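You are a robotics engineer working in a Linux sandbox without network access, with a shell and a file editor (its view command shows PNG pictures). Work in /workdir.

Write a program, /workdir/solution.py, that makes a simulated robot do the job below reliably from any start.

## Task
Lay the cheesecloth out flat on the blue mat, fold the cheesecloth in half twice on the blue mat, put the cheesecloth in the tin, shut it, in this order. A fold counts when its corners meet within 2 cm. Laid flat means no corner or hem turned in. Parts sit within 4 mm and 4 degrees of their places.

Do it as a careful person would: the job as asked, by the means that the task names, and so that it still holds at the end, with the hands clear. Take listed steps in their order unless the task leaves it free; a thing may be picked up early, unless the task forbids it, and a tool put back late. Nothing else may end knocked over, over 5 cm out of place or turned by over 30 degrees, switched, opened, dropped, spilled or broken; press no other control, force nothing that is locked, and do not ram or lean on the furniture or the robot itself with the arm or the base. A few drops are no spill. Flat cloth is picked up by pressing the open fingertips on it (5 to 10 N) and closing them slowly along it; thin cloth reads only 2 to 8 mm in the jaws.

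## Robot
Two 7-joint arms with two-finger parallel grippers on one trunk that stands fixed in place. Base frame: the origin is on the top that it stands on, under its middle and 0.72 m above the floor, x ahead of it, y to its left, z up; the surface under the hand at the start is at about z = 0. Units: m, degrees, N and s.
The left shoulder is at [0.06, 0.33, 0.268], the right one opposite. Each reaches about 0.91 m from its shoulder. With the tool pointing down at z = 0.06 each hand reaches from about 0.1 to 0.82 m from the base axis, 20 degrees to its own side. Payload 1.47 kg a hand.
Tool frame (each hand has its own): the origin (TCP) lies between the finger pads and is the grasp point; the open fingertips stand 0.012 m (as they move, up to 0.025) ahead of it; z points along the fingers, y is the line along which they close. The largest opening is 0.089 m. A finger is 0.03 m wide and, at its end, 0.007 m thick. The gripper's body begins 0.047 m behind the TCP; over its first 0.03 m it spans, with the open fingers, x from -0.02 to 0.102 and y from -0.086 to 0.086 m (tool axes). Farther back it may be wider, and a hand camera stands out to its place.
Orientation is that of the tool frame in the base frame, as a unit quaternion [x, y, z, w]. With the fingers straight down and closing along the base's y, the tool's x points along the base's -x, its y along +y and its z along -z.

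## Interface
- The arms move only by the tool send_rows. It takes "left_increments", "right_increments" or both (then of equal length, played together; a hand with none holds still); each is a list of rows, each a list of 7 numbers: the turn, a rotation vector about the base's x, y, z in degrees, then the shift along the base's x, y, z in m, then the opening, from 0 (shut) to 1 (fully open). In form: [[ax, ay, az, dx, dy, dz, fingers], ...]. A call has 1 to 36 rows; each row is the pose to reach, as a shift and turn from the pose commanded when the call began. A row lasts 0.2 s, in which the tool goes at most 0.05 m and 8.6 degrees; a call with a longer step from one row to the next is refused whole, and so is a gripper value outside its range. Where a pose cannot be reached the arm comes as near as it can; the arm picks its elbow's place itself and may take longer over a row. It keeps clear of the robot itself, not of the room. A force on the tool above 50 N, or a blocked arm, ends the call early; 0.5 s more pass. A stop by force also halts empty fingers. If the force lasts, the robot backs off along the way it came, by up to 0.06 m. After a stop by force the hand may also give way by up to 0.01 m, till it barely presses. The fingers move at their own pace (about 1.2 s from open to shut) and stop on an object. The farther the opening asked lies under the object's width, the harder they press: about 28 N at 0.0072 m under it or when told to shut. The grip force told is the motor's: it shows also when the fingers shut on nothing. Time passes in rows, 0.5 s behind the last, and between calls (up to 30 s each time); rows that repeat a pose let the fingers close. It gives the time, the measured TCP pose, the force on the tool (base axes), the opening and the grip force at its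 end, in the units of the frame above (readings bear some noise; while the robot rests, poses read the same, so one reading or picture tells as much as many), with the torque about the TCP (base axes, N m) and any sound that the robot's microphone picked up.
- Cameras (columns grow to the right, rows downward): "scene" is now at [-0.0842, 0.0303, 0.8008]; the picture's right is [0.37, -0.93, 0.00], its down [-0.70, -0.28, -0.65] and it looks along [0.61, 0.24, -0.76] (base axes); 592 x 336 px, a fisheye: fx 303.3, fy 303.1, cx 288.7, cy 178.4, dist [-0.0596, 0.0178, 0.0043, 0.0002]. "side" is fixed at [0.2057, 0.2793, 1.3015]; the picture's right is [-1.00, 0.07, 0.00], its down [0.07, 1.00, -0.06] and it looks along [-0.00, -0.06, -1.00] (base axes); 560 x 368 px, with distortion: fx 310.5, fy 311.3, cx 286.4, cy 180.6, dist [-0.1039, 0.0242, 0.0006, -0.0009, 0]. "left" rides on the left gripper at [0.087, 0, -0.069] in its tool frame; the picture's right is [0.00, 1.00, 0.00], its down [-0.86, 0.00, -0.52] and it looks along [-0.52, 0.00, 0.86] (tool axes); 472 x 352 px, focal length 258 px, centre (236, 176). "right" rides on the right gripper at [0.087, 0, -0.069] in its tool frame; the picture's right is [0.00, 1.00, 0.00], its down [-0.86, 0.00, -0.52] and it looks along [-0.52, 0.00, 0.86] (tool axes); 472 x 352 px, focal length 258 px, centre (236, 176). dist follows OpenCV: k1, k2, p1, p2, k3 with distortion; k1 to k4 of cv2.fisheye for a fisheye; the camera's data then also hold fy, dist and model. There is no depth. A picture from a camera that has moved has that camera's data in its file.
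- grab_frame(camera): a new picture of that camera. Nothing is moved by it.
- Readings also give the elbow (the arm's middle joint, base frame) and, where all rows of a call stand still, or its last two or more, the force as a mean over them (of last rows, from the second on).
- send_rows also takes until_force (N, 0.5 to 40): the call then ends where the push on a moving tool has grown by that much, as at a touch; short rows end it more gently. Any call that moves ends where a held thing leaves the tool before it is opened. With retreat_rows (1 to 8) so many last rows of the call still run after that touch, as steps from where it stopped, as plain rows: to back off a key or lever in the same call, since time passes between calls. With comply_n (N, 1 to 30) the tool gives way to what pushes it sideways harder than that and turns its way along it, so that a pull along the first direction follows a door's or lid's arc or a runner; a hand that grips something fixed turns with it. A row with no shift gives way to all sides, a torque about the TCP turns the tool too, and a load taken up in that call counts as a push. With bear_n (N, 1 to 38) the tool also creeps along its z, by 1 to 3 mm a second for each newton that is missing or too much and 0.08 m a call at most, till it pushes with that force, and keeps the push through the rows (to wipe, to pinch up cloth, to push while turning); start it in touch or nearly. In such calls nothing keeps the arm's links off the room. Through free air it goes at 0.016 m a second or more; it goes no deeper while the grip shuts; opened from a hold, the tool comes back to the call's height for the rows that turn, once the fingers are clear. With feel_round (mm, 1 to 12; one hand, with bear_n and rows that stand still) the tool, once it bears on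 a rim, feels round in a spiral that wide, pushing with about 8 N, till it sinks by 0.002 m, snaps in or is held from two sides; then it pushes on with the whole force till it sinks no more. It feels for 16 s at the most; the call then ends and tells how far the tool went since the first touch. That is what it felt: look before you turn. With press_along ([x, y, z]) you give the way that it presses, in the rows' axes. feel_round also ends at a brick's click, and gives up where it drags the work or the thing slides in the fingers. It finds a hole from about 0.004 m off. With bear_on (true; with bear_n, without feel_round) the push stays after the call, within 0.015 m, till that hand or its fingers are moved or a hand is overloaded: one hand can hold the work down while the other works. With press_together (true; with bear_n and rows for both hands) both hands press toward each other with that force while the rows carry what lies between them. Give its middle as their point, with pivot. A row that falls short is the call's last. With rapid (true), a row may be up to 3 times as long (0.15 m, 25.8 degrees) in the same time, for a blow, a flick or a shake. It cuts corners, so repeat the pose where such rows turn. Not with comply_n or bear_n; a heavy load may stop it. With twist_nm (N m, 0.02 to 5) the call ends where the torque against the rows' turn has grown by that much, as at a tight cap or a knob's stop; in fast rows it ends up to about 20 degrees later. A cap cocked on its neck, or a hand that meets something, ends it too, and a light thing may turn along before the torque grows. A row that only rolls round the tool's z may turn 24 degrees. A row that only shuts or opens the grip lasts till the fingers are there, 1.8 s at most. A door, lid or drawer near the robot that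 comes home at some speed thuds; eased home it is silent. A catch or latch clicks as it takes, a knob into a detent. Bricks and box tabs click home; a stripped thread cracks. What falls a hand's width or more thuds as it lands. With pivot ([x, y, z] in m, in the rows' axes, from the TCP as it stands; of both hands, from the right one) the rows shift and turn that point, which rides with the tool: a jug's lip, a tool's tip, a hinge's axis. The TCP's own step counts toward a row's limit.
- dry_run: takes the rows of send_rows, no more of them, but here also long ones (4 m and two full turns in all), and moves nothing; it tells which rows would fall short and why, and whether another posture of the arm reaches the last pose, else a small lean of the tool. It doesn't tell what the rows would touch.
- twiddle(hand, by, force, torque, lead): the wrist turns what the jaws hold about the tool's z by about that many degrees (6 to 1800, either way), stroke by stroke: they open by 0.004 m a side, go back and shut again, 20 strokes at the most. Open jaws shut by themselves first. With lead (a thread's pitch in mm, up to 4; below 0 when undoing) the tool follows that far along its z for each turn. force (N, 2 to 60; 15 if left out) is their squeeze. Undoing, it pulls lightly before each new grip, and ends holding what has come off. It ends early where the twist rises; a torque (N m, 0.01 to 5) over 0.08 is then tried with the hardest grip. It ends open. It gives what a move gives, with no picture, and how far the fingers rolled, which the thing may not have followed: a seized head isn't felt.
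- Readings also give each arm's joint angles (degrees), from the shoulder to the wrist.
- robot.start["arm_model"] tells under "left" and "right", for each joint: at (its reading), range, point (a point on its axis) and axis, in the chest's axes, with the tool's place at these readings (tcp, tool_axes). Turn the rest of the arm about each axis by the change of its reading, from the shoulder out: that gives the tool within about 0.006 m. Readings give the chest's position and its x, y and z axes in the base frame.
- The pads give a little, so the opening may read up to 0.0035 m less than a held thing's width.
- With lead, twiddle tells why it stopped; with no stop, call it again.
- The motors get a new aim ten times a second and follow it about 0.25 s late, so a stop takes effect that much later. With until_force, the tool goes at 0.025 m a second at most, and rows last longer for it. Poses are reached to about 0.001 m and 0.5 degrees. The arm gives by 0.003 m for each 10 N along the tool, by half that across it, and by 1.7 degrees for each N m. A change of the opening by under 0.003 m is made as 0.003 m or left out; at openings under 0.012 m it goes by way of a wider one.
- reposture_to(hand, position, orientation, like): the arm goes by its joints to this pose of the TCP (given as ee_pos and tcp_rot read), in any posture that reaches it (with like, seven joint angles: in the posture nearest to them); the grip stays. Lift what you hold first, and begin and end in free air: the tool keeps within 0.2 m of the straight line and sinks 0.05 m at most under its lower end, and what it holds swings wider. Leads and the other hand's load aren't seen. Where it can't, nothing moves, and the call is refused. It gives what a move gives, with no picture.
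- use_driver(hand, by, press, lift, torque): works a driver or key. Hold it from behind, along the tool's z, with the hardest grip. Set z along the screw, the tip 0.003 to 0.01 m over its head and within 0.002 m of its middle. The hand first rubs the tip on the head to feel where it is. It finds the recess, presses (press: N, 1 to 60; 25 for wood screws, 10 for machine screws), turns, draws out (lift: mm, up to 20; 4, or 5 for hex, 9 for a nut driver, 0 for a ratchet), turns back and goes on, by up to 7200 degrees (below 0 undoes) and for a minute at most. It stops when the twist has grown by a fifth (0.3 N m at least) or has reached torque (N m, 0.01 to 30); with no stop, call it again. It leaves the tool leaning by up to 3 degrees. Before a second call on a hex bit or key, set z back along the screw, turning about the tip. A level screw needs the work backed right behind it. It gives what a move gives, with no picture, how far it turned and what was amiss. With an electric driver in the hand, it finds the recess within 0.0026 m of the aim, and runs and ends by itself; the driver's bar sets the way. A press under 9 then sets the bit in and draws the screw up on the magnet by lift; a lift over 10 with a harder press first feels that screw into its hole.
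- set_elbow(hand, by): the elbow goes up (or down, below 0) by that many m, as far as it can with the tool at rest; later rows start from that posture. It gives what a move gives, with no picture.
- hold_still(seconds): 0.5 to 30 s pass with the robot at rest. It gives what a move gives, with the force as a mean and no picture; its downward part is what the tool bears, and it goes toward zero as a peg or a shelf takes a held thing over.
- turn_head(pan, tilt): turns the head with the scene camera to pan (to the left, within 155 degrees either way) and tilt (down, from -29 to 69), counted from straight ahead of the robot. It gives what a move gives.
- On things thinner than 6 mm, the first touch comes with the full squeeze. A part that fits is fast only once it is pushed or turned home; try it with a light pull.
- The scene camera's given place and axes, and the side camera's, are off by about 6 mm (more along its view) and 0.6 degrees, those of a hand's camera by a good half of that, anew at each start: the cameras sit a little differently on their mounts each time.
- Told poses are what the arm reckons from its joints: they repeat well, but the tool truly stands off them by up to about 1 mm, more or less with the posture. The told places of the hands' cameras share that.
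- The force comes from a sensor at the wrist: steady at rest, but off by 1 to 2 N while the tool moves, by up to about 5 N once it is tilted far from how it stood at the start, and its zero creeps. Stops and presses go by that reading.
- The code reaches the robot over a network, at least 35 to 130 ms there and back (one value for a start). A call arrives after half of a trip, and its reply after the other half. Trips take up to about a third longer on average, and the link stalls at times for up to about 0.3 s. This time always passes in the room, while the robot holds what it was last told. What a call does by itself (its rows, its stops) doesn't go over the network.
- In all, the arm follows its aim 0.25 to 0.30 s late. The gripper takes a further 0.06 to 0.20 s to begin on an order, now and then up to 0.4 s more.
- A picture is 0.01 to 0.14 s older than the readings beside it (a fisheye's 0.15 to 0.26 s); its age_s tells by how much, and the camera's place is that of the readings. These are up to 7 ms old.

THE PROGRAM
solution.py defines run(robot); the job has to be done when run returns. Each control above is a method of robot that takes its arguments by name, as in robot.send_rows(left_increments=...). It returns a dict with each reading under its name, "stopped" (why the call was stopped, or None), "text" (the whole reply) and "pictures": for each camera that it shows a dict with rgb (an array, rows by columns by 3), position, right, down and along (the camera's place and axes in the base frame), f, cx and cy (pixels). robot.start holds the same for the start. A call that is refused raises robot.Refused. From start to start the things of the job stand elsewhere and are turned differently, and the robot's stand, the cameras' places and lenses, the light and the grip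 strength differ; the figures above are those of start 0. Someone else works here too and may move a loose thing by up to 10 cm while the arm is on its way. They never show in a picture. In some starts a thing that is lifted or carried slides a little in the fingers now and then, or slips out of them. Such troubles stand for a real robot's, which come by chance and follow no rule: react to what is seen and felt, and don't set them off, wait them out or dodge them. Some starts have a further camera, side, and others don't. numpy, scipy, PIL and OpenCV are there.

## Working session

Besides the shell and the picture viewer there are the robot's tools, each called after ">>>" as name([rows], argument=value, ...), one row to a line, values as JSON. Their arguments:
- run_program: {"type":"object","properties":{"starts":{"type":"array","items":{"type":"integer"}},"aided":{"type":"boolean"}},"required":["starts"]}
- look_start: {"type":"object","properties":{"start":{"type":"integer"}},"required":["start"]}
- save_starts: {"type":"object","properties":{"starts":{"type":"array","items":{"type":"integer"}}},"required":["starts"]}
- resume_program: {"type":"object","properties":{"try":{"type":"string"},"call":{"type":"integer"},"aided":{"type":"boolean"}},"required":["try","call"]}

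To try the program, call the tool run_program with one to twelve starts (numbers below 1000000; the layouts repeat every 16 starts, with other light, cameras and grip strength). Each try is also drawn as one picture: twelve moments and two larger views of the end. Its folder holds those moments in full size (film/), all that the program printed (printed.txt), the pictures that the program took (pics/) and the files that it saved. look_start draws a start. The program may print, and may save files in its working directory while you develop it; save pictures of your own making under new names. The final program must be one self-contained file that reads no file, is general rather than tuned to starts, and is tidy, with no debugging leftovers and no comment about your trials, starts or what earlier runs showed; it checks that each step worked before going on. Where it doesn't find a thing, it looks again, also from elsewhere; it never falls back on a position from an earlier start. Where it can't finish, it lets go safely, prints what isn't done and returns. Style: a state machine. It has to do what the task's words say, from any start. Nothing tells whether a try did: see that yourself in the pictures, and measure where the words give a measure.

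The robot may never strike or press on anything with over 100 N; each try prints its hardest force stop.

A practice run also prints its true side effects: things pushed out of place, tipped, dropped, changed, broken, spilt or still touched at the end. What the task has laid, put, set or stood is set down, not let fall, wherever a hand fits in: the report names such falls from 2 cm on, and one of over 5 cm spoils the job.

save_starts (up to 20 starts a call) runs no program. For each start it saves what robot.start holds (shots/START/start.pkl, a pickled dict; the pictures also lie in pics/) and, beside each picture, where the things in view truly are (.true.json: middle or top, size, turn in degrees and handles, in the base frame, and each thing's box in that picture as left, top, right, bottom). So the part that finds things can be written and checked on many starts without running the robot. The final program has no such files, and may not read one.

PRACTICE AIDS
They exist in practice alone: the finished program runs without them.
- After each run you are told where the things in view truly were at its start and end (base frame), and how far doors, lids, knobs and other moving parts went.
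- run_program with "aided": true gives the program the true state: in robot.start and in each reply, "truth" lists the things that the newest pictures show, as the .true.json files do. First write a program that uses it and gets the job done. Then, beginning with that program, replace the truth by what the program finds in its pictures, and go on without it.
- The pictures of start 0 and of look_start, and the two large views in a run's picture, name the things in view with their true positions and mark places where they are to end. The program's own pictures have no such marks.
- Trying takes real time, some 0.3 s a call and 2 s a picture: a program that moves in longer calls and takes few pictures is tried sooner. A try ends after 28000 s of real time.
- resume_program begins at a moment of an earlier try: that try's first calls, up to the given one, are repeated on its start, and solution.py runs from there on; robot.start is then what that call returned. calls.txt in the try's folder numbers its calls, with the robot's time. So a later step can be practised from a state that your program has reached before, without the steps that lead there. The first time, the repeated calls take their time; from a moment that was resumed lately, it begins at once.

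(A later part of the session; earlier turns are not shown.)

```bash
cd /workdir; sed -n 296,440p src/d_job.py
```

```text
            return Spot.at_corner(corner, 1)
        return replace(Spot.at_corner(corner, 1, float(np.clip(corner.runs[1] - 0.03, PINCH_AT, 0.06))), suits=-160)

    def take_heap(self):
        """Takes hold of the heap, by a corner if one shows. After a miss it tries the next best spot."""
        cloth = self.cloth
        corners = sorted(cloth.corners, key=lambda c: -c.score * min(sum(c.runs), 0.2) * length(c.tip - cloth.middle))
        corners = [corner for corner in corners if corner.score > 0.05]
        if self.loose_end is not None:
            corners.insert(0, cloth.corner_toward(direction(self.loose_end - cloth.middle)))
        spots = [{hand: self.corner_spot(hand, corner) for hand in HANDS} for corner in corners]
        spots += [dict.fromkeys(HANDS, Spot((cloth.middle + 3 * cloth.tip_toward(unit(way))) / 4, unit(way), -180, way + 180))
                  for way in (0, -90, 90, 180)]
        options = [[(hand, spot[hand]) for hand in ('right', 'left') if self.within_reach(hand, spot[hand])] for spot in spots]
        options = [hands[0] for hands in options if hands]
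        if not options:
            raise Setback('the cloth lies out of reach')
        hand, spot = options[self.misses % len(options)]
        self.misses += 1
        self.body.park(OTHER[hand])
        if not self.fingers.pinch({hand: spot}):
            raise Setback('the heap was missed')
        self.holder, self.loose_end, self.handovers, self.misses = hand, None, 0, 0
        return self.draw_out

    def within_reach(self, hand, spot):
        place = spot.place
        if not (0.15 < place[0] < self.scene.edge_x - 0.012 and place[1] < self.scene.mat_high[1] - 0.02
                and 0.22 < length(place - SHOULDER[hand]) < 0.74 and length(place - SHOULDER[OTHER[hand]]) > 0.2):
            return False
        try:
            return self.body.easy(hand, self.fingers.pinch_pose(hand, spot).moved(0.05 * UP), 0.2)
        except Setback:
            return False

    def draw_out(self):
        """Lets the cloth hang from one hand and draws it out on the table; its farthest corner trails behind."""
        body, fingers, hand = self.body, self.fingers, self.holder
        x, side = float(np.clip(self.scene.edge_x - 0.15, 0.32, 0.38)), SIDES[hand]
        end = self.scene.mat_low[1] + (0.32 if hand == 'left' else -0.28)
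        start = end - 0.48 * side
        here, yaw = body.pose(hand), fingers.yaw_for(hand, -90 * side, (x, start), (x, end))
        top = body.eased(hand, [x, start, 0.36], yaw)
        between = here.tips * 0.6 + top.tips * 0.4
        rising = body.eased(hand, [*between[:2], min(between[2] + 0.08, 0.35)], (here.yaw + yaw) / 2)
        fingers.carry({hand: rising}, {hand: top}, wait=2)
        fingers.carry(*({hand: body.eased(hand, [x, y, z], yaw)} for y, z in ((start + 0.33 * side, 0.05), (end, 0.025))), speed=0.18)
        return self.take_trailing_corner

    def take_second(self, hand, point, yaws, choose):
        """Looks, and pinches the spot that choose picks; tries again where the fingers come up empty."""
        for _ in range(3):
            spot = choose(self.see_cloth(hand, point, 0.3, yaws))
            self.fingers.check_hold([OTHER[hand]])
            if length(spot.place - self.body.pose(OTHER[hand]).tips[:2]) < 0.17:
                self.cloth_at, self.loose_end = spot.place, spot.place
                raise Setback('the cloth has not opened out')
            if self.fingers.pinch({hand: spot}):
                return
            self.body.withdraw([hand])
        raise Setback('the corner was missed')

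    def take_trailing_corner(self):
        """Takes that corner too. Unless the hands then hold the ends of a diagonal, the one with the poorer hold lets go."""
        body, fingers, first = self.body, self.fingers, self.holder
        second, held = OTHER[first], body.pose(first).tips[:2]

        def trailing(cloth):
            farthest = cloth.edge[np.argmax(np.linalg.norm(cloth.edge - held, axis=1))]
            return self.corner_spot(second, cloth.corner_toward(direction(farthest - held)))

        self.take_second(second, held - [0, 0.3 * SIDES[first]], [-180, -180 + 45 * SIDES[second]], trailing)
        span = float(np.clip(length(body.pose(second).tips[:2] - held), 0.2, 0.3))
        fingers.carry(fingers.abreast(0.38, self.aside(), 0.26, span, self.facing_yaws()))
        span = fingers.stretch(0.42 - span)
        right_suits = abs(wrap(fingers.twist['right'] - 135)) < 30
        if right_suits and span > DIAGONAL_SPAN:
            return self.halve
        self.handovers += 1
        if self.handovers > 6:
            raise Setback('no two opposite corners were found')
        keep_right = right_suits and fingers.cornered['right'] and span > CLOTH_SIDE - 0.01 and self.handovers % 3
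        self.holder = 'right' if keep_right else second
        fingers.let_go([OTHER[self.holder]])
        body.park(OTHER[self.holder])
        return self.draw_out

    def aside(self):
        """The y at which the triangle is laid, its side corner clear of the mat's rim."""
        return min(0.0, self.scene.mat_low[1] - 0.03)

    def facing_yaws(self):
        return {h: self.fingers.yaw_for(h, -90 * side, *((x, self.aside() + 0.18 * side) for x in (0.18, self.scene.edge_x)))
                for h, side in SIDES.items()}

    def halve(self):
        """Lays the cloth down as a triangle, one side corner standing out toward the robot."""
        body, fingers, edge_x = self.body, self.fingers, self.scene.edge_x
        start, end, y, yaws = max(0.175, edge_x - 0.31), edge_x - 0.025, self.aside(), self.facing_yaws()
        span = length(body.pose('left').tips - body.pose('right').tips) - 0.015
        fingers.carry(fingers.abreast(start, y, 0.26, span, yaws), wait=2)
        fingers.carry(fingers.abreast(start + 0.16, y, 0.07, span, yaws), fingers.abreast(end, y, 0.012, span, yaws), speed=0.15)
        fingers.let_go(['left'])
        return self.take_side_corner

    def take_side_corner(self):
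        held = self.body.pose('right').tips[:2]
        self.take_second('left', held + [-0.15, 0.17], [-180, -135, -225], lambda cloth: Spot.at_corner(cloth.corner_toward(unit(180)), 0))
        return self.lay

    def lay(self):
        """With two neighbouring corners held: lets the cloth hang, then draws it over the table's edge onto the mat."""
        body, fingers, scene, ahead = self.body, self.fingers, self.scene, unit(0)
        foot, drop, beyond = SHOULDER['left'], CLOTH_SIDE - 0.02, scene.edge_x + 0.04
        end, y = max(scene.mat_high[0] - 0.022 - drop, foot[0] + 0.08), scene.mat_low[1] + 0.175
        beside_foot = math.sqrt(max(0, 0.104 ** 2 - (end - foot[0]) ** 2))
        if abs(y + HEM_SPAN / 2 - foot[1]) < beside_foot:
            y = foot[1] + beside_foot - HEM_SPAN / 2
        yaws = {h: fingers.yaw_for(h, -45 * sign, (0.25, y + 0.11 * sign), (beyond, y + 0.11 * sign)) for h, sign in SIDES.items()}
        here = {hand: body.pose(hand) for hand in HANDS}
        span = min(length(here['left'].tips - here['right'].tips), CLOTH_SIDE - 0.11)
        hang = fingers.abreast(scene.edge_x - 0.08, y - 0.05, 0.29, span, yaws, ahead)
        fingers.carry({h: body.eased(h, (2 * here[h].tips + hang[h].tips) / 3 + 0.06 * UP, (2 * here[h].yaw + yaws[h]) / 3)
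                       for h in HANDS}, hang)
        span = fingers.stretch(0.10) - 0.006
        if abs(span - HEM_SPAN) > 0.025:
            raise Setback('the hands do not hold the ends of one hem')

        def at(x, z):
            return fingers.abreast(x, y, z, span, yaws, ahead)

        fingers.carry(at(beyond, drop + 0.035), at(beyond, drop - 0.035), wait=2)
        fingers.carry(at(scene.edge_x - 0.07, 0.11), at(end + 0.08, 0.045), at(end + 0.02, 0.028), speed=0.12)
        fingers.carry({h: pose.moved(0.014 * math.sin(math.radians(length(pose.lean))) * UP)
                       for h, pose in at(end, MAT_TOP + 0.006).items()}, speed=0.05)
        self.stage, self.cloth_at, self.mends = LAID, np.array([end + drop / 2, y]), 0
        fingers.rub({h: unit(-90 * sign) for h, sign in SIDES.items()}, 0.0, PINCH, 3)
        body.withdraw(HANDS)
        return self.assess

    def mend(self):
        """Kneads the place where the laid cloth falls short of a square; that rolls out a corner or a hem that is turned in."""
        cloth, box, (place, lack) = self.cloth, self.cloth.box(), self.cloth.bluntest()
        axes, self.mends = (unit(box.yaw), unit(box.yaw + 90)), self.mends + 1
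        out = direction(sum(axis * np.sign(axis @ lack) for axis in axes if abs(axis @ lack) > 0.45 * length(lack)))
```

```bash
cd /workdir; cat src/a_geo.py src/b_body.py
```

```text
"""Lays a cheesecloth flat on the mat, folds it twice, puts it in the tin and shuts the tin."""
import math
from contextlib import suppress
from dataclasses import dataclass, replace

import cv2
import numpy as np
from scipy import ndimage, optimize
from scipy.spatial.transform import Rotation

HANDS = ('left', 'right')
OTHER = {'left': 'right', 'right': 'left'}
SHOULDER = {'left': np.array([0.06, 0.33]), 'right': np.array([0.06, -0.33])}
JAW = 0.0887                                # widest opening
TIPS = 0.025                                # from the TCP to the shut fingertips
EYE = np.array([0.087, 0.0, -0.069])        # the hand camera in the tool frame
MOUNT_PLAY = np.array([0.003, 0.003, 0.004, 0.006, 0.006, 0.006])     # how far off its mount may be, m and rad
HAND_BALLS = np.array([[0, -0.035, -0.06, 0.033], [0, 0.035, -0.06, 0.033], [0, 0, -0.11, 0.045], [0.075, 0, -0.08, 0.033],
                       [0.045, 0, -0.12, 0.025], [0, 0, -0.17, 0.043], [0, 0, -0.24, 0.048]])      # x, y, z, radius
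UP = np.array([0.0, 0.0, 1.0])
FINGERS_DOWN = Rotation.from_quat([0, 1, 0, 0])

MAT_TOP = 0.003
CLOTH_SIDE = 0.298
TIN_SIDE, TIN_RIM = 0.216, 0.05
LID_SIDE, LID_TOP, LID_SHUT = 0.224, 0.019, 0.056       # its top on the table and on the tin


class Setback(Exception):
    """A step did not go as planned; the job looks again and goes on from what it sees."""


# ---------------------------------------------------------------- geometry

def unit(degrees):
    return np.array([math.cos(math.radians(degrees)), math.sin(math.radians(degrees))])


def heading(v):
    return math.degrees(math.atan2(v[1], v[0]))


def wrap(degrees, period=360):
    return (degrees + period / 2) % period - period / 2


def length(v):
    return float(np.linalg.norm(v))


def direction(v):
    return v / length(v)


def cross(a, b):
    return a[..., 0] * b[..., 1] - a[..., 1] * b[..., 0]


def azimuth(hand, point):
    return heading(np.asarray(point)[:2] - SHOULDER[hand])


def relief(hand, point, way=None):
    """The lean that eases the arm: fingertips inward at a point near the shoulder, outward at a far one.
    With way, the lean keeps to that line."""
    outward = unit(azimuth(hand, point))
    if way is not None:
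        outward = way * math.copysign(1, way @ outward)
    return outward if length(np.asarray(point)[:2] - SHOULDER[hand]) > 0.45 else -outward


def wrist_yaw(hand, point, yaw):
    """The same yaw, counted within the range that the wrist has at that point."""
    middle = azimuth(hand, point) - 180
    return middle + wrap(yaw - middle)


class Pose:
    """A tool pose. The jaws close along yaw + 90 and the camera stands toward yaw + 180.
    lean is a level vector that says where the fingertips point; its length is in degrees."""

    def __init__(self, pos, yaw, lean=(0, 0)):
        self.pos, self.yaw, self.lean = np.array(pos, float), float(yaw), np.array(lean, float)
        self.rot = Rotation.from_rotvec([self.lean[1], -self.lean[0], 0], degrees=True) \
            * Rotation.from_euler('z', self.yaw, degrees=True) * FINGERS_DOWN

    @classmethod
    def placing(cls, tool_point, place, yaw, lean=(0, 0)):
        """The pose that brings a point of the tool to a place."""
        pose = cls(place, yaw, lean)
        return pose.moved(-pose.rot.apply(tool_point))

    @classmethod
    def tips_at(cls, place, yaw, lean=(0, 0)):
        return cls.placing([0, 0, TIPS], place, yaw, lean)

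    @property
    def tips(self):
        return self.pos + self.rot.apply([0, 0, TIPS])

    def moved(self, shift):
        return Pose(self.pos + shift, self.yaw, self.lean)

    def toward(self, other, share):
        return Pose(self.pos + (other.pos - self.pos) * share, self.yaw + (other.yaw - self.yaw) * share,
                    self.lean + (other.lean - self.lean) * share)

    def angle_to(self, other):
        return math.degrees((other.rot * self.rot.inv()).magnitude())

    def room_to(self, other):
        """The space between two hands at these poses."""
        mine, theirs = (pose.pos + pose.rot.apply(HAND_BALLS[:, :3]) for pose in (self, other))
        return (np.linalg.norm(mine[:, None] - theirs, axis=2) - HAND_BALLS[:, 3:] - HAND_BALLS[:, 3]).min()


class ArmModel:
    """Foresees the joint angles and the elbow's place, which the robot picks by itself."""

    def __init__(self, hand, model, chest):
        self.hand, self.zero = hand, np.radians(model['at'])
        self.points, self.tcp = np.array(model['point']) + chest, np.array(model['tcp']) + chest
        self.axes = np.array([direction(np.array(axis)) for axis in model['axis']])
        self.tool = np.array(model['tool_axes']).T

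    def forward(self, joints):
        """The TCP, the tool's axes, and a point on and the axis of each joint."""
        turn, shift, points, axes = np.eye(3), np.zeros(3), [], []
        for point, axis, angle in zip(self.points, self.axes, joints - self.zero):
            points.append(turn @ point + shift)
            axes.append(turn @ axis)
            step = cv2.Rodrigues(axis * angle)[0]
            turn, shift = turn @ step, shift + turn @ (point - step @ point)
        return turn @ self.tcp + shift, turn @ self.tool, np.array(points), np.array(axes)

    def solve(self, joints, pose, steps, movable=1.0):
        """The joints (degrees) that reach the pose with the least change, the elbow, and what error is left."""
        joints, goal = np.radians(joints), pose.rot.as_matrix()
        for _ in range(steps):
            tcp, tool, points, axes = self.forward(joints)
            error = np.r_[pose.pos - tcp, 0.3 * cv2.Rodrigues(goal @ tool.T)[0].ravel()]
            if length(error) < 5e-4:
                break
            jacobian = np.vstack([np.cross(axes, tcp - points).T, 0.3 * axes.T]) * movable
            change = jacobian.T @ np.linalg.solve(jacobian @ jacobian.T + 1e-5 * np.eye(6), error)
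            joints = joints + change / max(1, length(change) / 0.6)
        return np.degrees(joints), points[3], length(error)

    def upright(self, pose):
        """The posture for a pose that has the elbow straight above the line from shoulder to wrist."""
        side = -1 if self.hand == 'left' else 1
        bearing = azimuth(self.hand, pose.pos - pose.rot.apply([0, 0, 0.25]))
        guess = [side * bearing, 0, 0, 120, 0, 60, -side * (pose.yaw - bearing + 180)]
        return self.solve(guess, pose, 14, np.array([1, 1, 0, 1, 1, 1, 1]))


# ---------------------------------------------------------------- the arms

class Body:
    """Moves the arms. It keeps them from stretching fully, winding up, or backing an elbow into the room."""
    ROW = 0.2

    def __init__(self, robot):
        self.robot, self.now = robot, dict(robot.start)
        chest = np.array(robot.start['chest position'])
        self.model = {h: ArmModel(h, robot.start['arm_model'][h], chest) for h in HANDS}
        self.grip = {h: min(1.0, self.gap(h) / JAW) for h in HANDS}
        self.elbow_limit = -0.05

    def gap(self, hand):
        return self.now[hand + '_finger_gap']

    def joints(self, hand):
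        return self.now[hand + '_joint angles']

    def pose(self, hand):
        pos, rot = np.array(self.now[hand + '_ee_pos']), Rotation.from_quat(self.now[hand + '_tcp_rot'])
        z = rot.apply([0, 0, 1])
        lean = unit(heading(z)) * math.degrees(math.atan2(length(z[:2]), -z[2]))
        yaw = heading((Rotation.from_rotvec([-lean[1], lean[0], 0], degrees=True) * rot).apply([-1, 0, 0]))
        wound = azimuth(hand, pos) - 180 + self.joints(hand)[6] * (1 if hand == 'left' else -1)
        return Pose(pos, wound + wrap(yaw - wound), lean)

    def call(self, control, **arguments):
        try:
            reply = getattr(self.robot, control)(**arguments)
        except self.robot.Refused as refusal:
            raise Setback(f'{control} was refused: {refusal}') from None
        self.now.update(reply)
        return reply

    def picture(self, camera):
        return self.call('grab_frame', camera=camera)['pictures'][camera]

    def sound(self, posture, spare=0.0):
        """Whether a posture keeps within the limits; spare (0 to 1) asks for room beyond them."""
        joints, elbow, error = posture
        return (error < 0.004 and 20 + 30 * spare < joints[3] < 178 - 8 * spare and abs(joints[6]) < 174 - 4 * spare
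                and elbow[0] > max(self.elbow_limit + 0.04, -0.04) * spare + self.elbow_limit * (1 - spare))

    def easy(self, hand, pose, spare=1.0):
        return (pose.pos + pose.rot.apply(EYE))[0] > self.elbow_limit and self.sound(self.model[hand].upright(pose), spare)

    def eased(self, hand, place, yaw, way=None, lean=(0, 0), spare=1.0):
        """The fingertips at a place, the tool leaning no more than the arm needs: along way, or else radially."""
        for more in range(0, 50, 5):
            pose = Pose.tips_at(place, yaw, lean + more * relief(hand, place, way))
            if self.easy(hand, pose, spare):
                return pose
        raise Setback(f'the {hand} hand does not reach {np.round(place, 2)}')

    def route(self, goals, speed, turn):
        """Rows for each hand through its poses; the hands pass their poses together."""
        goals = {h: g if isinstance(g, list) else [g] for h, g in goals.items()}
        last, rows = {h: self.pose(h) for h in goals}, {h: [] for h in goals}
        for i in range(max(map(len, goals.values()))):
            ahead = {h: g[min(i, len(g) - 1)] for h, g in goals.items()}
            seconds = max(max(length(ahead[h].pos - last[h].pos) / speed,
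                              math.hypot(ahead[h].yaw - last[h].yaw, length(ahead[h].lean - last[h].lean)) / turn)
                          for h in goals)
            count = max(1, math.ceil(seconds / self.ROW - 0.01))
            for h in goals:
                rows[h] += [last[h].toward(ahead[h], k / count) for k in range(1, count + 1)]
            last = ahead
        return rows

    def passable(self, hand, rows):
        joints = self.joints(hand)
        for pose in rows:
            posture = self.model[hand].solve(joints, pose, 4)
            joints = posture[0]
            if not self.sound(posture):
                return False
        return True

    def apart(self, rows):
        """Whether the hands keep clear of each other."""
        here = {hand: self.pose(hand) for hand in HANDS}
        count = len(next(iter(rows.values())))
        least = min(0.012, here['left'].room_to(here['right']) - 0.002)
        return all(left.room_to(right) > least for left, right in zip(*(rows.get(h, [here[h]] * count) for h in HANDS)))

    def relieved(self, hand, rows):
        """The same path of the fingertips, the tool leaning by as much more as the arm needs to pass."""
        rise = np.minimum(1, 3 * np.arange(1, len(rows) + 1) / len(rows))
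        for more in range(0, 35, 5):
            for shares in (np.minimum(rise, np.r_[rise[-2::-1], 0]), rise):
                leaning = [Pose.tips_at(pose.tips, pose.yaw, pose.lean + more * share * relief(hand, pose.tips))
                           for pose, share in zip(rows, shares)]
                if self.passable(hand, leaning):
                    return leaning
        return rows

    def play(self, rows, grips=None, **options):
        """Sends the rows, in as many calls as it takes. grips gives each hand's opening, one for all rows or one each."""
        count = len(next(iter(rows.values())))
        grips = {h: np.broadcast_to((grips or {}).get(h, self.grip[h]), count) for h in rows}
        done = 0
        while done < count:
            starts = {h: self.pose(h) for h in rows}
            end = min(count, done + 36)
            end = next((i for i in range(done + 1, end) if any(abs(rows[h][i].yaw - starts[h].yaw) > 150 for h in rows)), end)
            increments = {h + '_increments': [[*(pose.rot * starts[h].rot.inv()).as_rotvec(degrees=True).tolist(),
                                               *(pose.pos - starts[h].pos).tolist(), float(grip)]
                                              for pose, grip in zip(rows[h][done:end], grips[h][done:end])] for h in rows}
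            self.grip.update({h: float(grips[h][end - 1]) for h in rows})
            reply = self.call('send_rows', **increments, **options)
            if reply['stopped']:
                break
            done = end
        return reply

    def move(self, goals, speed=0.22, turn=38, grips=None, wait=0, may_lean=False, **options):
        """Moves the hands along straight lines. With a stop asked for in options, tells whether that stop came."""
        rows = self.route(goals, speed, turn)
        if may_lean:
            rows = self.route({h: self.relieved(h, poses) for h, poses in rows.items()}, min(0.24, 1.5 * speed), turn)
        for hand, poses in rows.items():
            if not self.passable(hand, poses):
                raise Setback(f'the {hand} arm cannot go straight to {poses[-1].pos.round(2)}')
            poses += poses[-1:] * wait
        if not self.apart(rows):
            raise Setback('the hands would come too near each other')
        stopped = self.play(rows, grips, **options)['stopped']
        if stopped and 'left the tool' in stopped and all(self.grip[hand] > 0 for hand in rows):
            return self.move(goals, speed, turn, grips, wait, may_lean, **options)     # open jaws have merely come off the cloth
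        if stopped and not options:
            raise Setback(stopped)
        for hand, poses in rows.items():
            if not options and length(poses[-1].pos - self.pose(hand).pos) > 0.015:
                raise Setback(f'the {hand} hand fell short of {poses[-1].pos.round(2)}')
        return bool(stopped)

    def direct(self, hand, poses):
        """Whether the hand had best go through the poses in straight lines, rather than take a new posture."""
        here, rows = self.pose(hand), self.route({hand: poses}, 0.22, 38)
        return (length(poses[0].pos - here.pos) < 0.35 and abs(poses[0].yaw - here.yaw) < 65 and abs(self.joints(hand)[2]) < 25
                and self.passable(hand, rows[hand]) and self.apart(rows))

    def reposture(self, hand, pose):
        """Goes to a pose by the joints. Where the robot finds no such way, it goes in straight lines, first up and ahead."""
        posture = self.model[hand].upright(pose)
        if not self.sound(posture):
            raise Setback(f'the {hand} hand does not reach {pose.pos.round(2)}')
        try:
            self.call('reposture_to', hand=hand, position=pose.pos.tolist(), orientation=pose.rot.as_quat().tolist(),
                      like=posture[0].tolist())
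        except Setback:
            here = self.pose(hand)
            self.move({hand: [self.eased(hand, np.maximum(here.tips, [0.3, -1, 0.18]), here.yaw), pose]}, may_lean=True)

    def go(self, hand, pose):
        """Takes an empty hand to a pose, from free air to free air, and opens it."""
        if self.direct(hand, [pose]):
            self.move({hand: pose}, grips={hand: 1.0})
            return
        self.reposture(hand, pose)
        if self.grip[hand] < 0.95:
            self.set_grips({hand: 1.0})

    def hover(self, poses, opening, height=0.05):
        """Brings empty hands to that height over their poses."""
        for hand, pose in poses.items():
            if not self.direct(hand, [pose.moved(height * UP), pose]):
                self.reposture(hand, self.eased(hand, pose.tips + (height + 0.04) * UP, pose.yaw))
        self.move({h: pose.moved(height * UP) for h, pose in poses.items()}, grips=dict.fromkeys(poses, opening))

    def close_together(self):
        return length(self.pose('left').tips - self.pose('right').tips) < 0.19

    def withdraw(self, hands):
        """Lifts open hands clear: away from their own arm's foot where they are close to it, and the right one away from the left."""
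        if self.close_together():
            self.move({hand: self.pose(hand).moved(0.05 * UP) for hand in hands})
            if 'right' in hands:
                self.move({'right': self.pose('right').moved([0, -0.2, 0.04])}, may_lean=True)
            return
        goals = {}
        for hand in hands:
            here = self.pose(hand)
            away = np.r_[unit(azimuth(hand, here.tips)), 0] * max(0, 0.16 - length(here.tips[:2] - SHOULDER[hand]))
            goals[hand] = [here.moved(0.035 * UP + 0.3 * away), self.eased(hand, here.tips + 0.09 * UP + away, here.yaw)]
        self.move(goals, may_lean=True)

    def park(self, hand):
        pose = Pose.tips_at([0.38, 0.56, 0.2], -150) if hand == 'left' else Pose.tips_at([0.40, -0.42, 0.2], -180)
        if length(pose.pos - self.pose(hand).pos) > 0.02:
            self.go(hand, pose)

    def set_grips(self, grips):
        self.call('send_rows', **{h + '_increments': [[0] * 6 + [grip]] for h, grip in grips.items()})
        self.grip.update(grips)

    def view_pose(self, hand, point, height, yaws=None):
        """An easy pose from which the hand's camera, that high up, has the point in the part of its picture above the fingers."""
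        here, options = self.pose(hand), []
        for yaw in yaws if yaws is not None else [here.yaw, *range(-360, 0, 45)]:
            yaw = wrist_yaw(hand, point, yaw)
            for lean in (15, 0, 30, -15):
                eye = np.r_[point[:2] - unit(yaw) * height * math.tan(math.radians(22 - lean)), height]
                pose = Pose.placing(EYE, eye, yaw, -unit(yaw) * lean)
                options.append((abs(yaw - here.yaw) + 3 * abs(lean - 12) + 200 * length(pose.pos - here.pos), pose))
        for _, pose in sorted(options, key=lambda option: option[0]):
            if self.easy(hand, pose):
                return pose
        raise Setback(f'the {hand} camera cannot be brought over {np.round(point, 2)}')
```

```bash
cd /workdir; cat src/c_see.py
```

```text
# ---------------------------------------------------------------- seeing

CLOTH_BLUE, METAL_BLUE = 0.2, 0.36          # how much bluer than the wood they are


def project(camera, points):
    """Where points of the base frame fall in the picture of a hand's camera."""
    offset = np.asarray(points, float) - camera['position']
    depth = np.maximum(offset @ camera['along'], 1e-6)
    return np.stack([camera['cx'] - 0.5 + camera['f'] * (offset @ camera['right']) / depth,
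                     camera['cy'] - 0.5 + camera['f'] * (offset @ camera['down']) / depth], -1)


def on_level(camera, pixels, level):
    """Where the rays through pixels meet a level."""
    rays = np.c_[(pixels + 0.5 - [camera['cx'], camera['cy']]) / camera['f'], np.ones(len(pixels))] \
        @ np.array([camera['right'], camera['down'], camera['along']])
    eye = np.asarray(camera['position'])
    return eye[:2] + rays[:, :2] * ((level - eye[2]) / rays[:, 2])[:, None]


def remounted(camera, error):
    """The camera's data, corrected by a shift and a turn in its own axes."""
    axes = np.array([camera['right'], camera['down'], camera['along']]).T
    right, down, along = (axes @ Rotation.from_rotvec(error[3:]).as_matrix()).T
    return {**camera, 'position': camera['position'] + axes @ error[:3], 'right': right, 'down': down, 'along': along}


def blueness(rgb):
    """A measure of hue that shade does not change: least on wood, more on cloth and metal, most on the mat."""
    logs = np.log(cv2.GaussianBlur(rgb.astype(np.float32), (0, 0), 0.7) + 4)
    return logs[..., 2] - 0.5 * (logs[..., 0] + logs[..., 1])


def disc(radius):
    return cv2.getStructuringElement(cv2.MORPH_ELLIPSE, (2 * radius + 1, 2 * radius + 1))


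def opened(mask, radius):
    return cv2.morphologyEx(mask.astype(np.uint8), cv2.MORPH_OPEN, disc(radius)) > 0


def grown(mask, radius):
    return cv2.dilate(mask.astype(np.uint8), disc(radius)) > 0


def largest(mask):
    labels, count = ndimage.label(mask)
    return labels == 1 + np.bincount(labels.ravel())[1:].argmax() if count else mask


def unhidden(camera):
    """The pixels that show neither the hand's own fingers nor the feet of the arms and the head."""
    value = camera['rgb'].max(2)
    free = np.zeros(value.shape, np.uint8)
    free[2:-2, 2:-2] = 1
    dark = value < 0.42 * np.percentile(value, 75)
    dark[:205] = False
    labels, _ = ndimage.label(opened(dark, 2))
    free[grown(np.isin(labels, np.setdiff1d(labels[-12:], [0])), 4)] = 0
    ring = np.array([unit(a) for a in range(0, 360, 20)])
    posts = [(SHOULDER[h], radius, top) for h in HANDS for radius, top in ((0.066, 0.012), (0.05, 0.2))]
    for middle, radius, top in posts + [(np.array([-0.01, 0.0]), 0.075, 0.12)]:
        points = np.array([[*(middle + radius * d), z] for d in ring for z in (0, top)])
        points = points[(points - camera['position']) @ camera['along'] > 0.02]
        if len(points) > 2:
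            cv2.fillConvexPoly(free, cv2.convexHull(project(camera, points).round().astype(np.int32)), 0)
    return free


class TopView:
    """A picture redrawn as from straight above on one level, in cells of 1 mm: rows run along x, columns along y.
    Its blueness is counted from that of the wood."""
    CELL = 0.001

    def __init__(self, camera, wood, level, low, high, edge_x=np.inf):
        self.origin = np.array(low, float)
        self.x, self.y = np.meshgrid(*(np.arange(a, b, self.CELL) for a, b in zip(low, high)), indexing='ij')
        self.pixels = project(camera, np.stack([self.x, self.y, np.full_like(self.x, level)], -1)).astype(np.float32)
        eye = camera['position']
        on_table = eye[0] + (self.x - eye[0]) * eye[2] / (eye[2] - level) < edge_x
        self.seen = (self.warp(unhidden(camera).astype(np.float32)) > 0.99) & on_table
        blue = blueness(camera['rgb']) - wood
        glaring_cloth = (camera['rgb'][..., 0] > 244) & (blue < min(METAL_BLUE, -wood) - 0.03)
        self.blue = self.warp(np.where(glaring_cloth, np.minimum(blue, CLOTH_BLUE), blue))
        self.light = self.warp(np.log(cv2.GaussianBlur(camera['rgb'].astype(np.float32).mean(2), (0, 0), 0.8) + 4))

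    def offsets(self, place, yaw):
        """How far each cell lies from a place, along a heading and to the left of it."""
        return [(self.x - place[0]) * way[0] + (self.y - place[1]) * way[1] for way in (unit(yaw), unit(yaw + 90))]

    def warp(self, image):
        return cv2.remap(image, self.pixels[..., 0], self.pixels[..., 1], cv2.INTER_LINEAR)

    def place(self, cells):
        return self.origin + np.asarray(cells, float)[..., ::-1] * self.CELL

    def cell(self, places):
        return ((np.asarray(places) - self.origin) / self.CELL)[..., ::-1]

    def sample(self, image, places):
        cells = self.cell(places)
        return ndimage.map_coordinates(image.astype(np.float32), [cells[..., 1], cells[..., 0]], order=1)

    def outline(self, mask):
        """The edge of a mask as points 1 mm apart, anticlockwise."""
        contours = cv2.findContours(mask.astype(np.uint8), cv2.RETR_EXTERNAL, cv2.CHAIN_APPROX_NONE)[0]
        points = ndimage.gaussian_filter1d(self.place(max(contours, key=len)[:, 0]), 1.2, axis=0, mode='wrap')
        if cross(points, np.roll(points, -1, 0)).sum() < 0:
            points = points[::-1]
        points = np.vstack([points, points[:1]])
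        along = np.r_[0, np.cumsum(np.linalg.norm(np.diff(points, axis=0), axis=1))]
        steps = np.arange(0, along[-1], self.CELL)
        return np.stack([np.interp(steps, along, points[:, k]) for k in (0, 1)], 1)


@dataclass
class Box:
    """A rectangle seen from above; its length runs along its yaw."""
    middle: np.ndarray
    yaw: float
    length: float
    width: float
    top: float = 0.0

    def corner_toward(self, way):
        axes = unit(self.yaw) * self.length / 2, unit(self.yaw + 90) * self.width / 2
        return self.middle + sum(axis * np.sign(axis @ way) for axis in axes)


def blobs(view, mask):
    """The smallest box round each part of a mask."""
    for contour in cv2.findContours(mask.astype(np.uint8), cv2.RETR_EXTERNAL, cv2.CHAIN_APPROX_SIMPLE)[0]:
        a, b, c, _ = view.place(cv2.boxPoints(cv2.minAreaRect(contour)))
        short, long = sorted((b - a, c - b), key=length)
        yield Box((a + c) / 2, heading(long), length(long), length(short))


def fit_line(points):
    middle = points.mean(0)
    way = np.linalg.svd(points - middle, full_matrices=False)[2][0]
    return middle, way if way @ (points[-1] - points[0]) > 0 else -way


def meet(a, b):
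    return a[0] + a[1] * cross(b[0] - a[0], b[1]) / cross(a[1], b[1])


@dataclass
class Corner:
    """A corner of the cloth's outline. Its hems run from the tip; the second lies anticlockwise of the first."""
    tip: np.ndarray
    hems: tuple
    runs: tuple = (0.0, 0.0)        # how far each hem stays straight
    score: float = 0.0              # near 1 for a true corner that lies flat, less for the end of a fold

    @property
    def angle(self):
        return math.degrees(math.atan2(cross(*self.hems), self.hems[0] @ self.hems[1]))

    @property
    def out(self):
        return -direction(self.hems[0] + self.hems[1])


def straight_run(points):
    """How many of the points lie on a line from the first on."""
    count = 10
    while count < len(points):
        middle, way = fit_line(points[:count + 2])
        if np.abs(cross(points[:count + 2] - middle, way)).max() > 0.0012 + 0.00002 * count:
            break
        count += 2 + count // 20
    return count


class Cloth:
    """The cloth in one view: its outline and the corners of that."""

    def __init__(self, view, mask):
        self.view, self.mask, self.edge = view, mask, view.outline(mask)
        self.area = mask.sum() * view.CELL ** 2
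        self.middle = np.array([view.x[mask].mean(), view.y[mask].mean()])
        self.in_sight = view.sample(ndimage.distance_transform_edt(view.seen) * view.CELL, self.edge) > 0.005
        self.corners = sorted(self.find_corners(), key=lambda corner: -corner.score)

    @classmethod
    def find(cls, view, bluest=0.45):
        """The largest patch of the cloth's hue; bluest is where it ends against a bluer ground."""
        core = largest(opened((view.blue > 0.13) & (view.blue < 0.255) & view.seen, 4))
        if core.sum() < 2500:
            return None
        labels, _ = ndimage.label(opened((view.blue > 0.10) & (view.blue < bluest) & view.seen, 2) & grown(core, 12))
        return cls(view, ndimage.binary_fill_holes(labels == np.bincount(labels[core]).argmax()))

    def box(self):
        return max(blobs(self.view, self.mask), key=lambda box: box.length)

    def crease(self):
        """The length of the longest dark line well inside the outline: the edge of a layer that lies awry."""
        light = self.view.light
        dip = cv2.medianBlur(((light - 3) * 80).clip(0, 255).astype(np.uint8), 21) / 80 + 3 - light
        inner = ndimage.distance_transform_edt(self.mask & self.view.seen) * self.view.CELL > 0.024
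        return max((line.length for line in blobs(self.view, grown((dip > 0.07) & inner, 1))), default=0.0)

    def bluntest(self):
        """The corner of the box that the outline stays farthest from: the outline's nearest point, and the step from that to the corner."""
        box = self.box()
        corners = [box.corner_toward(unit(box.yaw + turn)) for turn in range(45, 360, 90)]
        nearest = [self.edge[np.linalg.norm(self.edge - corner, axis=1).argmin()] for corner in corners]
        return max(((point, corner - point) for point, corner in zip(nearest, corners)), key=lambda pair: length(pair[1]))

    def rim(self, place, out):
        """Where the outline ends, going out along the line through a place."""
        ahead = self.edge[np.abs(cross(self.edge - place, out)) < 0.015]
        if not len(ahead):
            raise Setback('the cloth is not where it was')
        return place + out * ((ahead - place) @ out).max()

    def by_corner(self, place, end, side, inset):
        """On the end of the cloth that is at a place, the point that far in from one side."""
        return self.rim(self.rim(place - 0.03 * end, side) - inset * side, end)

    def tip_toward(self, way):
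        return self.edge[np.argmax(self.edge @ way)]

    def find_corners(self):
        edge, count = self.edge, len(self.edge)
        before, after = edge - np.roll(edge, 9, 0), np.roll(edge, -9, 0) - edge
        bend = np.degrees(np.arctan2(cross(before, after), (before * after).sum(1)))
        for i in np.flatnonzero((bend > 38) & (bend == ndimage.maximum_filter1d(bend, 19, mode='wrap')) & self.in_sight):
            sides = [edge[(i + sign * np.arange(4, min(420, count // 2))) % count] for sign in (1, -1)]
            runs = [straight_run(side) for side in sides]
            lines = [fit_line(side[:min(run, 36)]) for side, run in zip(sides, runs)]
            corner = Corner(edge[i], (lines[0][1], lines[1][1]), tuple((run + 4) * 0.001 for run in runs))
            if 25 < corner.angle < 140:
                corner.tip = meet(*lines)
                blunt = np.linalg.norm(edge - corner.tip, axis=1).min()
                corner.score = min(1, min(corner.runs) / 0.035) \
                    * math.exp(-((corner.angle - 90) / 18) ** 2 - (max(0, blunt - 0.0025) / 0.002) ** 2)
                yield corner

    def corner_toward(self, way, reach=0.025):
        """The best corner at the cloth's far end in a direction; where there is none, one made up at that end."""
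        end = self.tip_toward(way)
        there = [c for c in self.corners if (end - c.tip) @ way < reach and c.score > 0.08]
        return there[0] if there else Corner(end, (unit(heading(way) + 135), unit(heading(way) - 135)))


def mat_rim(camera):
    """The pixels, to a fraction, at which the mat borders on the table, and the blueness of that wood."""
    blue, free = blueness(camera['rgb']), unhidden(camera) > 0
    core = largest(opened((blue > 0.28) & free, 2))
    around = grown(core, 10) & ~grown(core, 6) & free
    if core.sum() < 4000 or not around.any():
        return np.zeros((0, 2)), 0.0
    wood = float(np.median(blue[around & (blue < np.percentile(blue[around], 15) + 0.09)]))
    mat = ndimage.binary_fill_holes((blue > (wood + np.median(blue[core])) / 2) & grown(core, 3))
    bare = (np.abs(blue - wood) < 0.1) & free
    rim = mat & grown(~mat, 1) & ~grown(opened(~(bare | grown(mat, 4)), 1) | ~free, 6)
    contrast = cv2.GaussianBlur(camera['rgb'][..., 2].astype(np.float32) - camera['rgb'][..., 0], (0, 0), 1.0)
    sides = [cv2.blur(contrast * m, (17, 17))[rim] / cv2.blur(m.astype(np.float32), (17, 17))[rim].clip(1e-3)
             for m in (~grown(~mat, 3), bare & ~grown(mat, 3))]
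    slope = np.stack(np.gradient(contrast)[::-1], -1)[rim]
    steps = ((sides[0] + sides[1]) / 2 - contrast[rim]) / (slope ** 2).sum(1).clip(1.0)
    return np.argwhere(rim)[:, ::-1] + slope * steps[:, None], wood


def fit_mat(sightings, low, high):
    """From the mat's rim as one camera saw it from several sides: the mat's extent and the error of that camera's mount."""
    def misses(x):
        found = [x[4:] / MOUNT_PLAY]
        for camera, pixels in sightings:
            true = remounted(camera, x[4:])
            gaps = []
            for side in range(4):
                facing = (true['position'][side % 2] - x[side]) * (1 if side > 1 else -1) > 0
                gaps.append(on_level(true, pixels[::3], 0.0 if facing else MAT_TOP)[:, side % 2] - x[side])
            found.append(np.take_along_axis(np.array(gaps), np.abs(gaps).argmin(0)[None], 0)[0] / 0.002)
        return np.concatenate(found)

    x = optimize.least_squares(misses, np.r_[low, high, np.zeros(6)], loss='cauchy', f_scale=2, x_scale=0.003).x
    return x[:2], x[2:4], x[4:]


def fit_metal(view, guess):
    """Fits a square to the outline of a metal thing against the wood or the mat; None unless most of its sides show."""
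    square = guess
    for reach in (0.02, 0.007):
        offsets, points, sides = np.arange(reach, -reach, -0.0005), [], []
        for side in range(4):
            out, along = unit(square.yaw + 90 * side), unit(square.yaw + 90 * side + 90)
            for share in np.linspace(-0.42, 0.42, 25):
                line = square.middle + along * square.length * share + out * (square.length / 2 + offsets[:, None])
                blue, seen = view.sample(view.blue, line), view.sample(view.seen, line) > 0.99
                metal, ground = (blue > 0.15) & (blue < 0.75), (blue < 0.08) | (blue > 0.9)
                steps = np.flatnonzero(ground[:-12] & ~metal[6:-6] & metal[7:-5] & metal[12:]) + 6
                steps = [i for i in steps if seen[i - 6:i + 6].all()]
                if steps:
                    points.append(line[min(steps, key=lambda i: abs(offsets[i]))])
                    sides.append(side)
        if (np.bincount(sides, minlength=4) >= 6).sum() < 3:
            return None
        points, sides = np.array(points), np.array(sides)

        def misses(x):
            angles = np.radians(x[2] + 90 * sides)
            return ((points - x[:2]) * np.c_[np.cos(angles), np.sin(angles)]).sum(1) - x[3] / 2

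        fit = optimize.least_squares(misses, [*square.middle, square.yaw, square.length], loss='cauchy', f_scale=0.001,
                                     x_scale=[1, 1, 500, 1])
        square = Box(fit.x[:2], fit.x[2], fit.x[3], fit.x[3])
    return square if (np.abs(fit.fun) < 0.002).sum() > 40 else None


class Scene:
    """Finds the things of the job with the hands' cameras."""

    def __init__(self, body):
        self.body = body
        self.mount = {hand: np.zeros(6) for hand in HANDS}
        self.wood = {}
        self.mat_low = self.mat_high = self.edge_x = None

    def camera(self, hand):
        return remounted(self.body.picture(hand), self.mount[hand])

    def look(self, hand, point, height, yaws=None):
        self.body.go(hand, self.body.view_pose(hand, np.asarray(point, float), height, yaws))
        return self.camera(hand)

    def find_mat(self):
        for point in ((0.32, 0.15), (0.35, 0.28), (0.35, -0.05), (0.22, 0.12)):
            camera = self.look('right', point, 0.45, [-180, -135])
            rim, wood = mat_rim(camera)
            if len(rim) > 100:
                low, high = np.percentile(on_level(camera, rim, MAT_TOP), [1, 99], axis=0)
                if (high - low).min() > CLOTH_SIDE:
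                    self.mat_low, self.mat_high = low, high
                    return camera, rim, wood
        raise Setback('the mat is not in sight')

    def calibrate(self, hand, first=None):
        """Looks at the mat from several sides, which tells how the camera truly sits on its hand."""
        self.mount[hand] = np.zeros(6)
        if first is None:
            camera = self.look(hand, (self.mat_low + self.mat_high) / 2 + [0.06, 0], 0.42, [-180])
            first = camera, *mat_rim(camera)
        sightings, self.wood[hand] = [first[:2]], first[2]
        corner = np.array([self.mat_high[0], self.mat_low[1]])
        for offset, yaw in (((-0.04, 0.03), -100), ((-0.02, 0.11), -180), ((-0.04, 0.03), -260)):
            camera = self.look(hand, corner + offset, 0.21, [yaw])
            sightings.append((camera, mat_rim(camera)[0]))
        if min(len(rim) for _, rim in sightings) < 60:
            raise Setback('the rim of the mat is not in sight')
        low, high, error = fit_mat(sightings, self.mat_low, self.mat_high)
        if np.abs(error / MOUNT_PLAY).max() > 5:
            raise Setback('the pictures of the mat do not agree')
        self.mount[hand], self.mat_low, self.mat_high = error, low, high

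    def find_table_edge(self, camera):
        view = TopView(camera, self.wood['right'], 0.0, [self.mat_high[0] + 0.008, self.mat_low[1]], self.mat_high + [0.1, 0])
        wooden = ((np.abs(view.blue) < 0.1) & view.seen).sum(1) > 0.5 * view.seen.sum(1)
        first = np.argmax(wooden)
        self.edge_x = view.x[first + np.argmin(np.r_[wooden[first:-1], False]), 0]

    def view(self, hand, camera, level, low, high):
        return TopView(camera, self.wood[hand], level, low, high, self.edge_x - 0.002)

    def cloth(self, hand, camera, level=MAT_TOP + 0.001):
        """The cloth, if it shows on the mat or to the right of it."""
        return Cloth.find(self.view(hand, camera, level, (0.0, self.mat_low[1] - 0.42), (self.edge_x, self.mat_high[1] + 0.03)))

    def cloth_in_tin(self, camera, tin):
        view = self.view('left', camera, 0.012, tin.middle - 0.16, tin.middle + 0.16)
        view.seen &= np.abs(view.offsets(tin.middle, tin.yaw)).max(0) < TIN_SIDE / 2 - 0.014
        return Cloth.find(view, 0.26)

    def cloth_beyond(self, camera, place, out):
        """Whether cloth lies on the mat from a place outward."""
        view = self.view('left', camera, MAT_TOP + 0.001, place - 0.07, place + 0.07)
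        along, across = view.offsets(place, heading(out))
        cloth = opened((view.blue > 0.1) & (view.blue < 0.3) & view.seen, 3)
        return (cloth & (along > -0.015) & (along < 0.04) & (np.abs(across) < 0.03)).sum() > 300

    def shelf_view(self, camera, level):
        """The table to the left of the mat."""
        return self.view('left', camera, level, (-0.25, self.mat_high[1] - 0.2), (self.edge_x, self.mat_high[1] + 0.55))

    def search(self, name, points, spot):
        """Looks over the points in turn till spot finds a thing, then measures it from straight above."""
        for point in points:
            for _ in range(3):
                try:
                    camera = self.look('left', point, 0.38, [-90, -135, -180, -45, -225])
                except Setback:
                    break
                rough, exact = spot(camera)
                if rough is None:
                    break
                if exact is not None and length(exact.middle - point) < 0.04:
                    return exact
                point = (exact or rough).middle
        raise Setback(f'the {name} is not in sight')

    def spot_tin(self, camera):
        view = self.shelf_view(camera, TIN_RIM)
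        metal = ndimage.binary_fill_holes((view.blue > 0.15) & view.seen)
        bars = [bar.middle for bar in self.bars(view)]
        boxes = [box for box in blobs(view, opened(metal & ~grown(view.blue > 0.55, 3), 6))
                 if 0.1 < box.width and box.length < 0.26 and all(length(bar - box.middle) > 0.1 for bar in bars)]
        if not boxes:
            return None, None
        rough = max(boxes, key=lambda box: box.width)
        return rough, self.measure_tin(view, rough)

    @staticmethod
    def measure_tin(view, rough):
        tin = fit_metal(view, Box(rough.middle, wrap(rough.yaw, 90), TIN_SIDE, TIN_SIDE))
        return tin if tin and abs(tin.length - TIN_SIDE) < 0.007 else None

    def follow_tin(self, camera, last):
        """The tin in a picture that shows it in part, sought from its last place outward."""
        view, steps = self.shelf_view(camera, TIN_RIM), np.arange(-4, 5) * 0.025
        for shift in sorted((np.array([x, y]) for x in steps for y in steps), key=length):
            tin = self.measure_tin(view, replace(last, middle=last.middle + shift))
            if tin:
                return tin
        return None

    @staticmethod
    def bars(view):
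        """Blue patches as small as the lid's handle."""
        return [box for box in blobs(view, opened((view.blue > 0.6) & view.seen, 2))
                if 0.06 < box.length < 0.11 and 0.008 < box.width < 0.04]

    def spot_lid(self, camera):
        """The lid, with its yaw along its handle; its height follows from how large it looks."""
        bars = self.bars(self.shelf_view(camera, LID_TOP + 0.012))
        if not bars:
            return None, None
        for level in (LID_TOP, LID_SHUT):
            bar = (self.bars(self.shelf_view(camera, level + 0.012)) or bars)[0]
            lid = fit_metal(self.shelf_view(camera, level), Box(bar.middle, bar.yaw, LID_SIDE, LID_SIDE))
            if lid:
                eye, scale = camera['position'], (LID_SIDE + 0.001) / lid.length
                top = eye[2] + (level - eye[2]) * scale
                if abs(top - level) < 0.02:
                    return bar, Box(eye[:2] + (lid.middle - eye[:2]) * scale, lid.yaw, LID_SIDE, LID_SIDE, top)
        return bars[0], None

    def beside_mat(self, *offsets):
        return [np.array([self.mat_high[0], self.mat_high[1]]) + offset for offset in offsets]

    def find_tin(self, last=None):
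        points = self.beside_mat((-0.12, 0.15), (-0.15, 0.3), (-0.3, 0.22))
        return self.search('tin', ([last.middle] if last else []) + points, self.spot_tin)

    def find_lid(self, last=None):
        points = self.beside_mat((-0.42, 0.22), (-0.3, 0.32), (-0.12, 0.15), (-0.1, 0.32), (-0.15, -0.05))
        return self.search('lid', ([last.middle] if last else []) + points, self.spot_lid)
```

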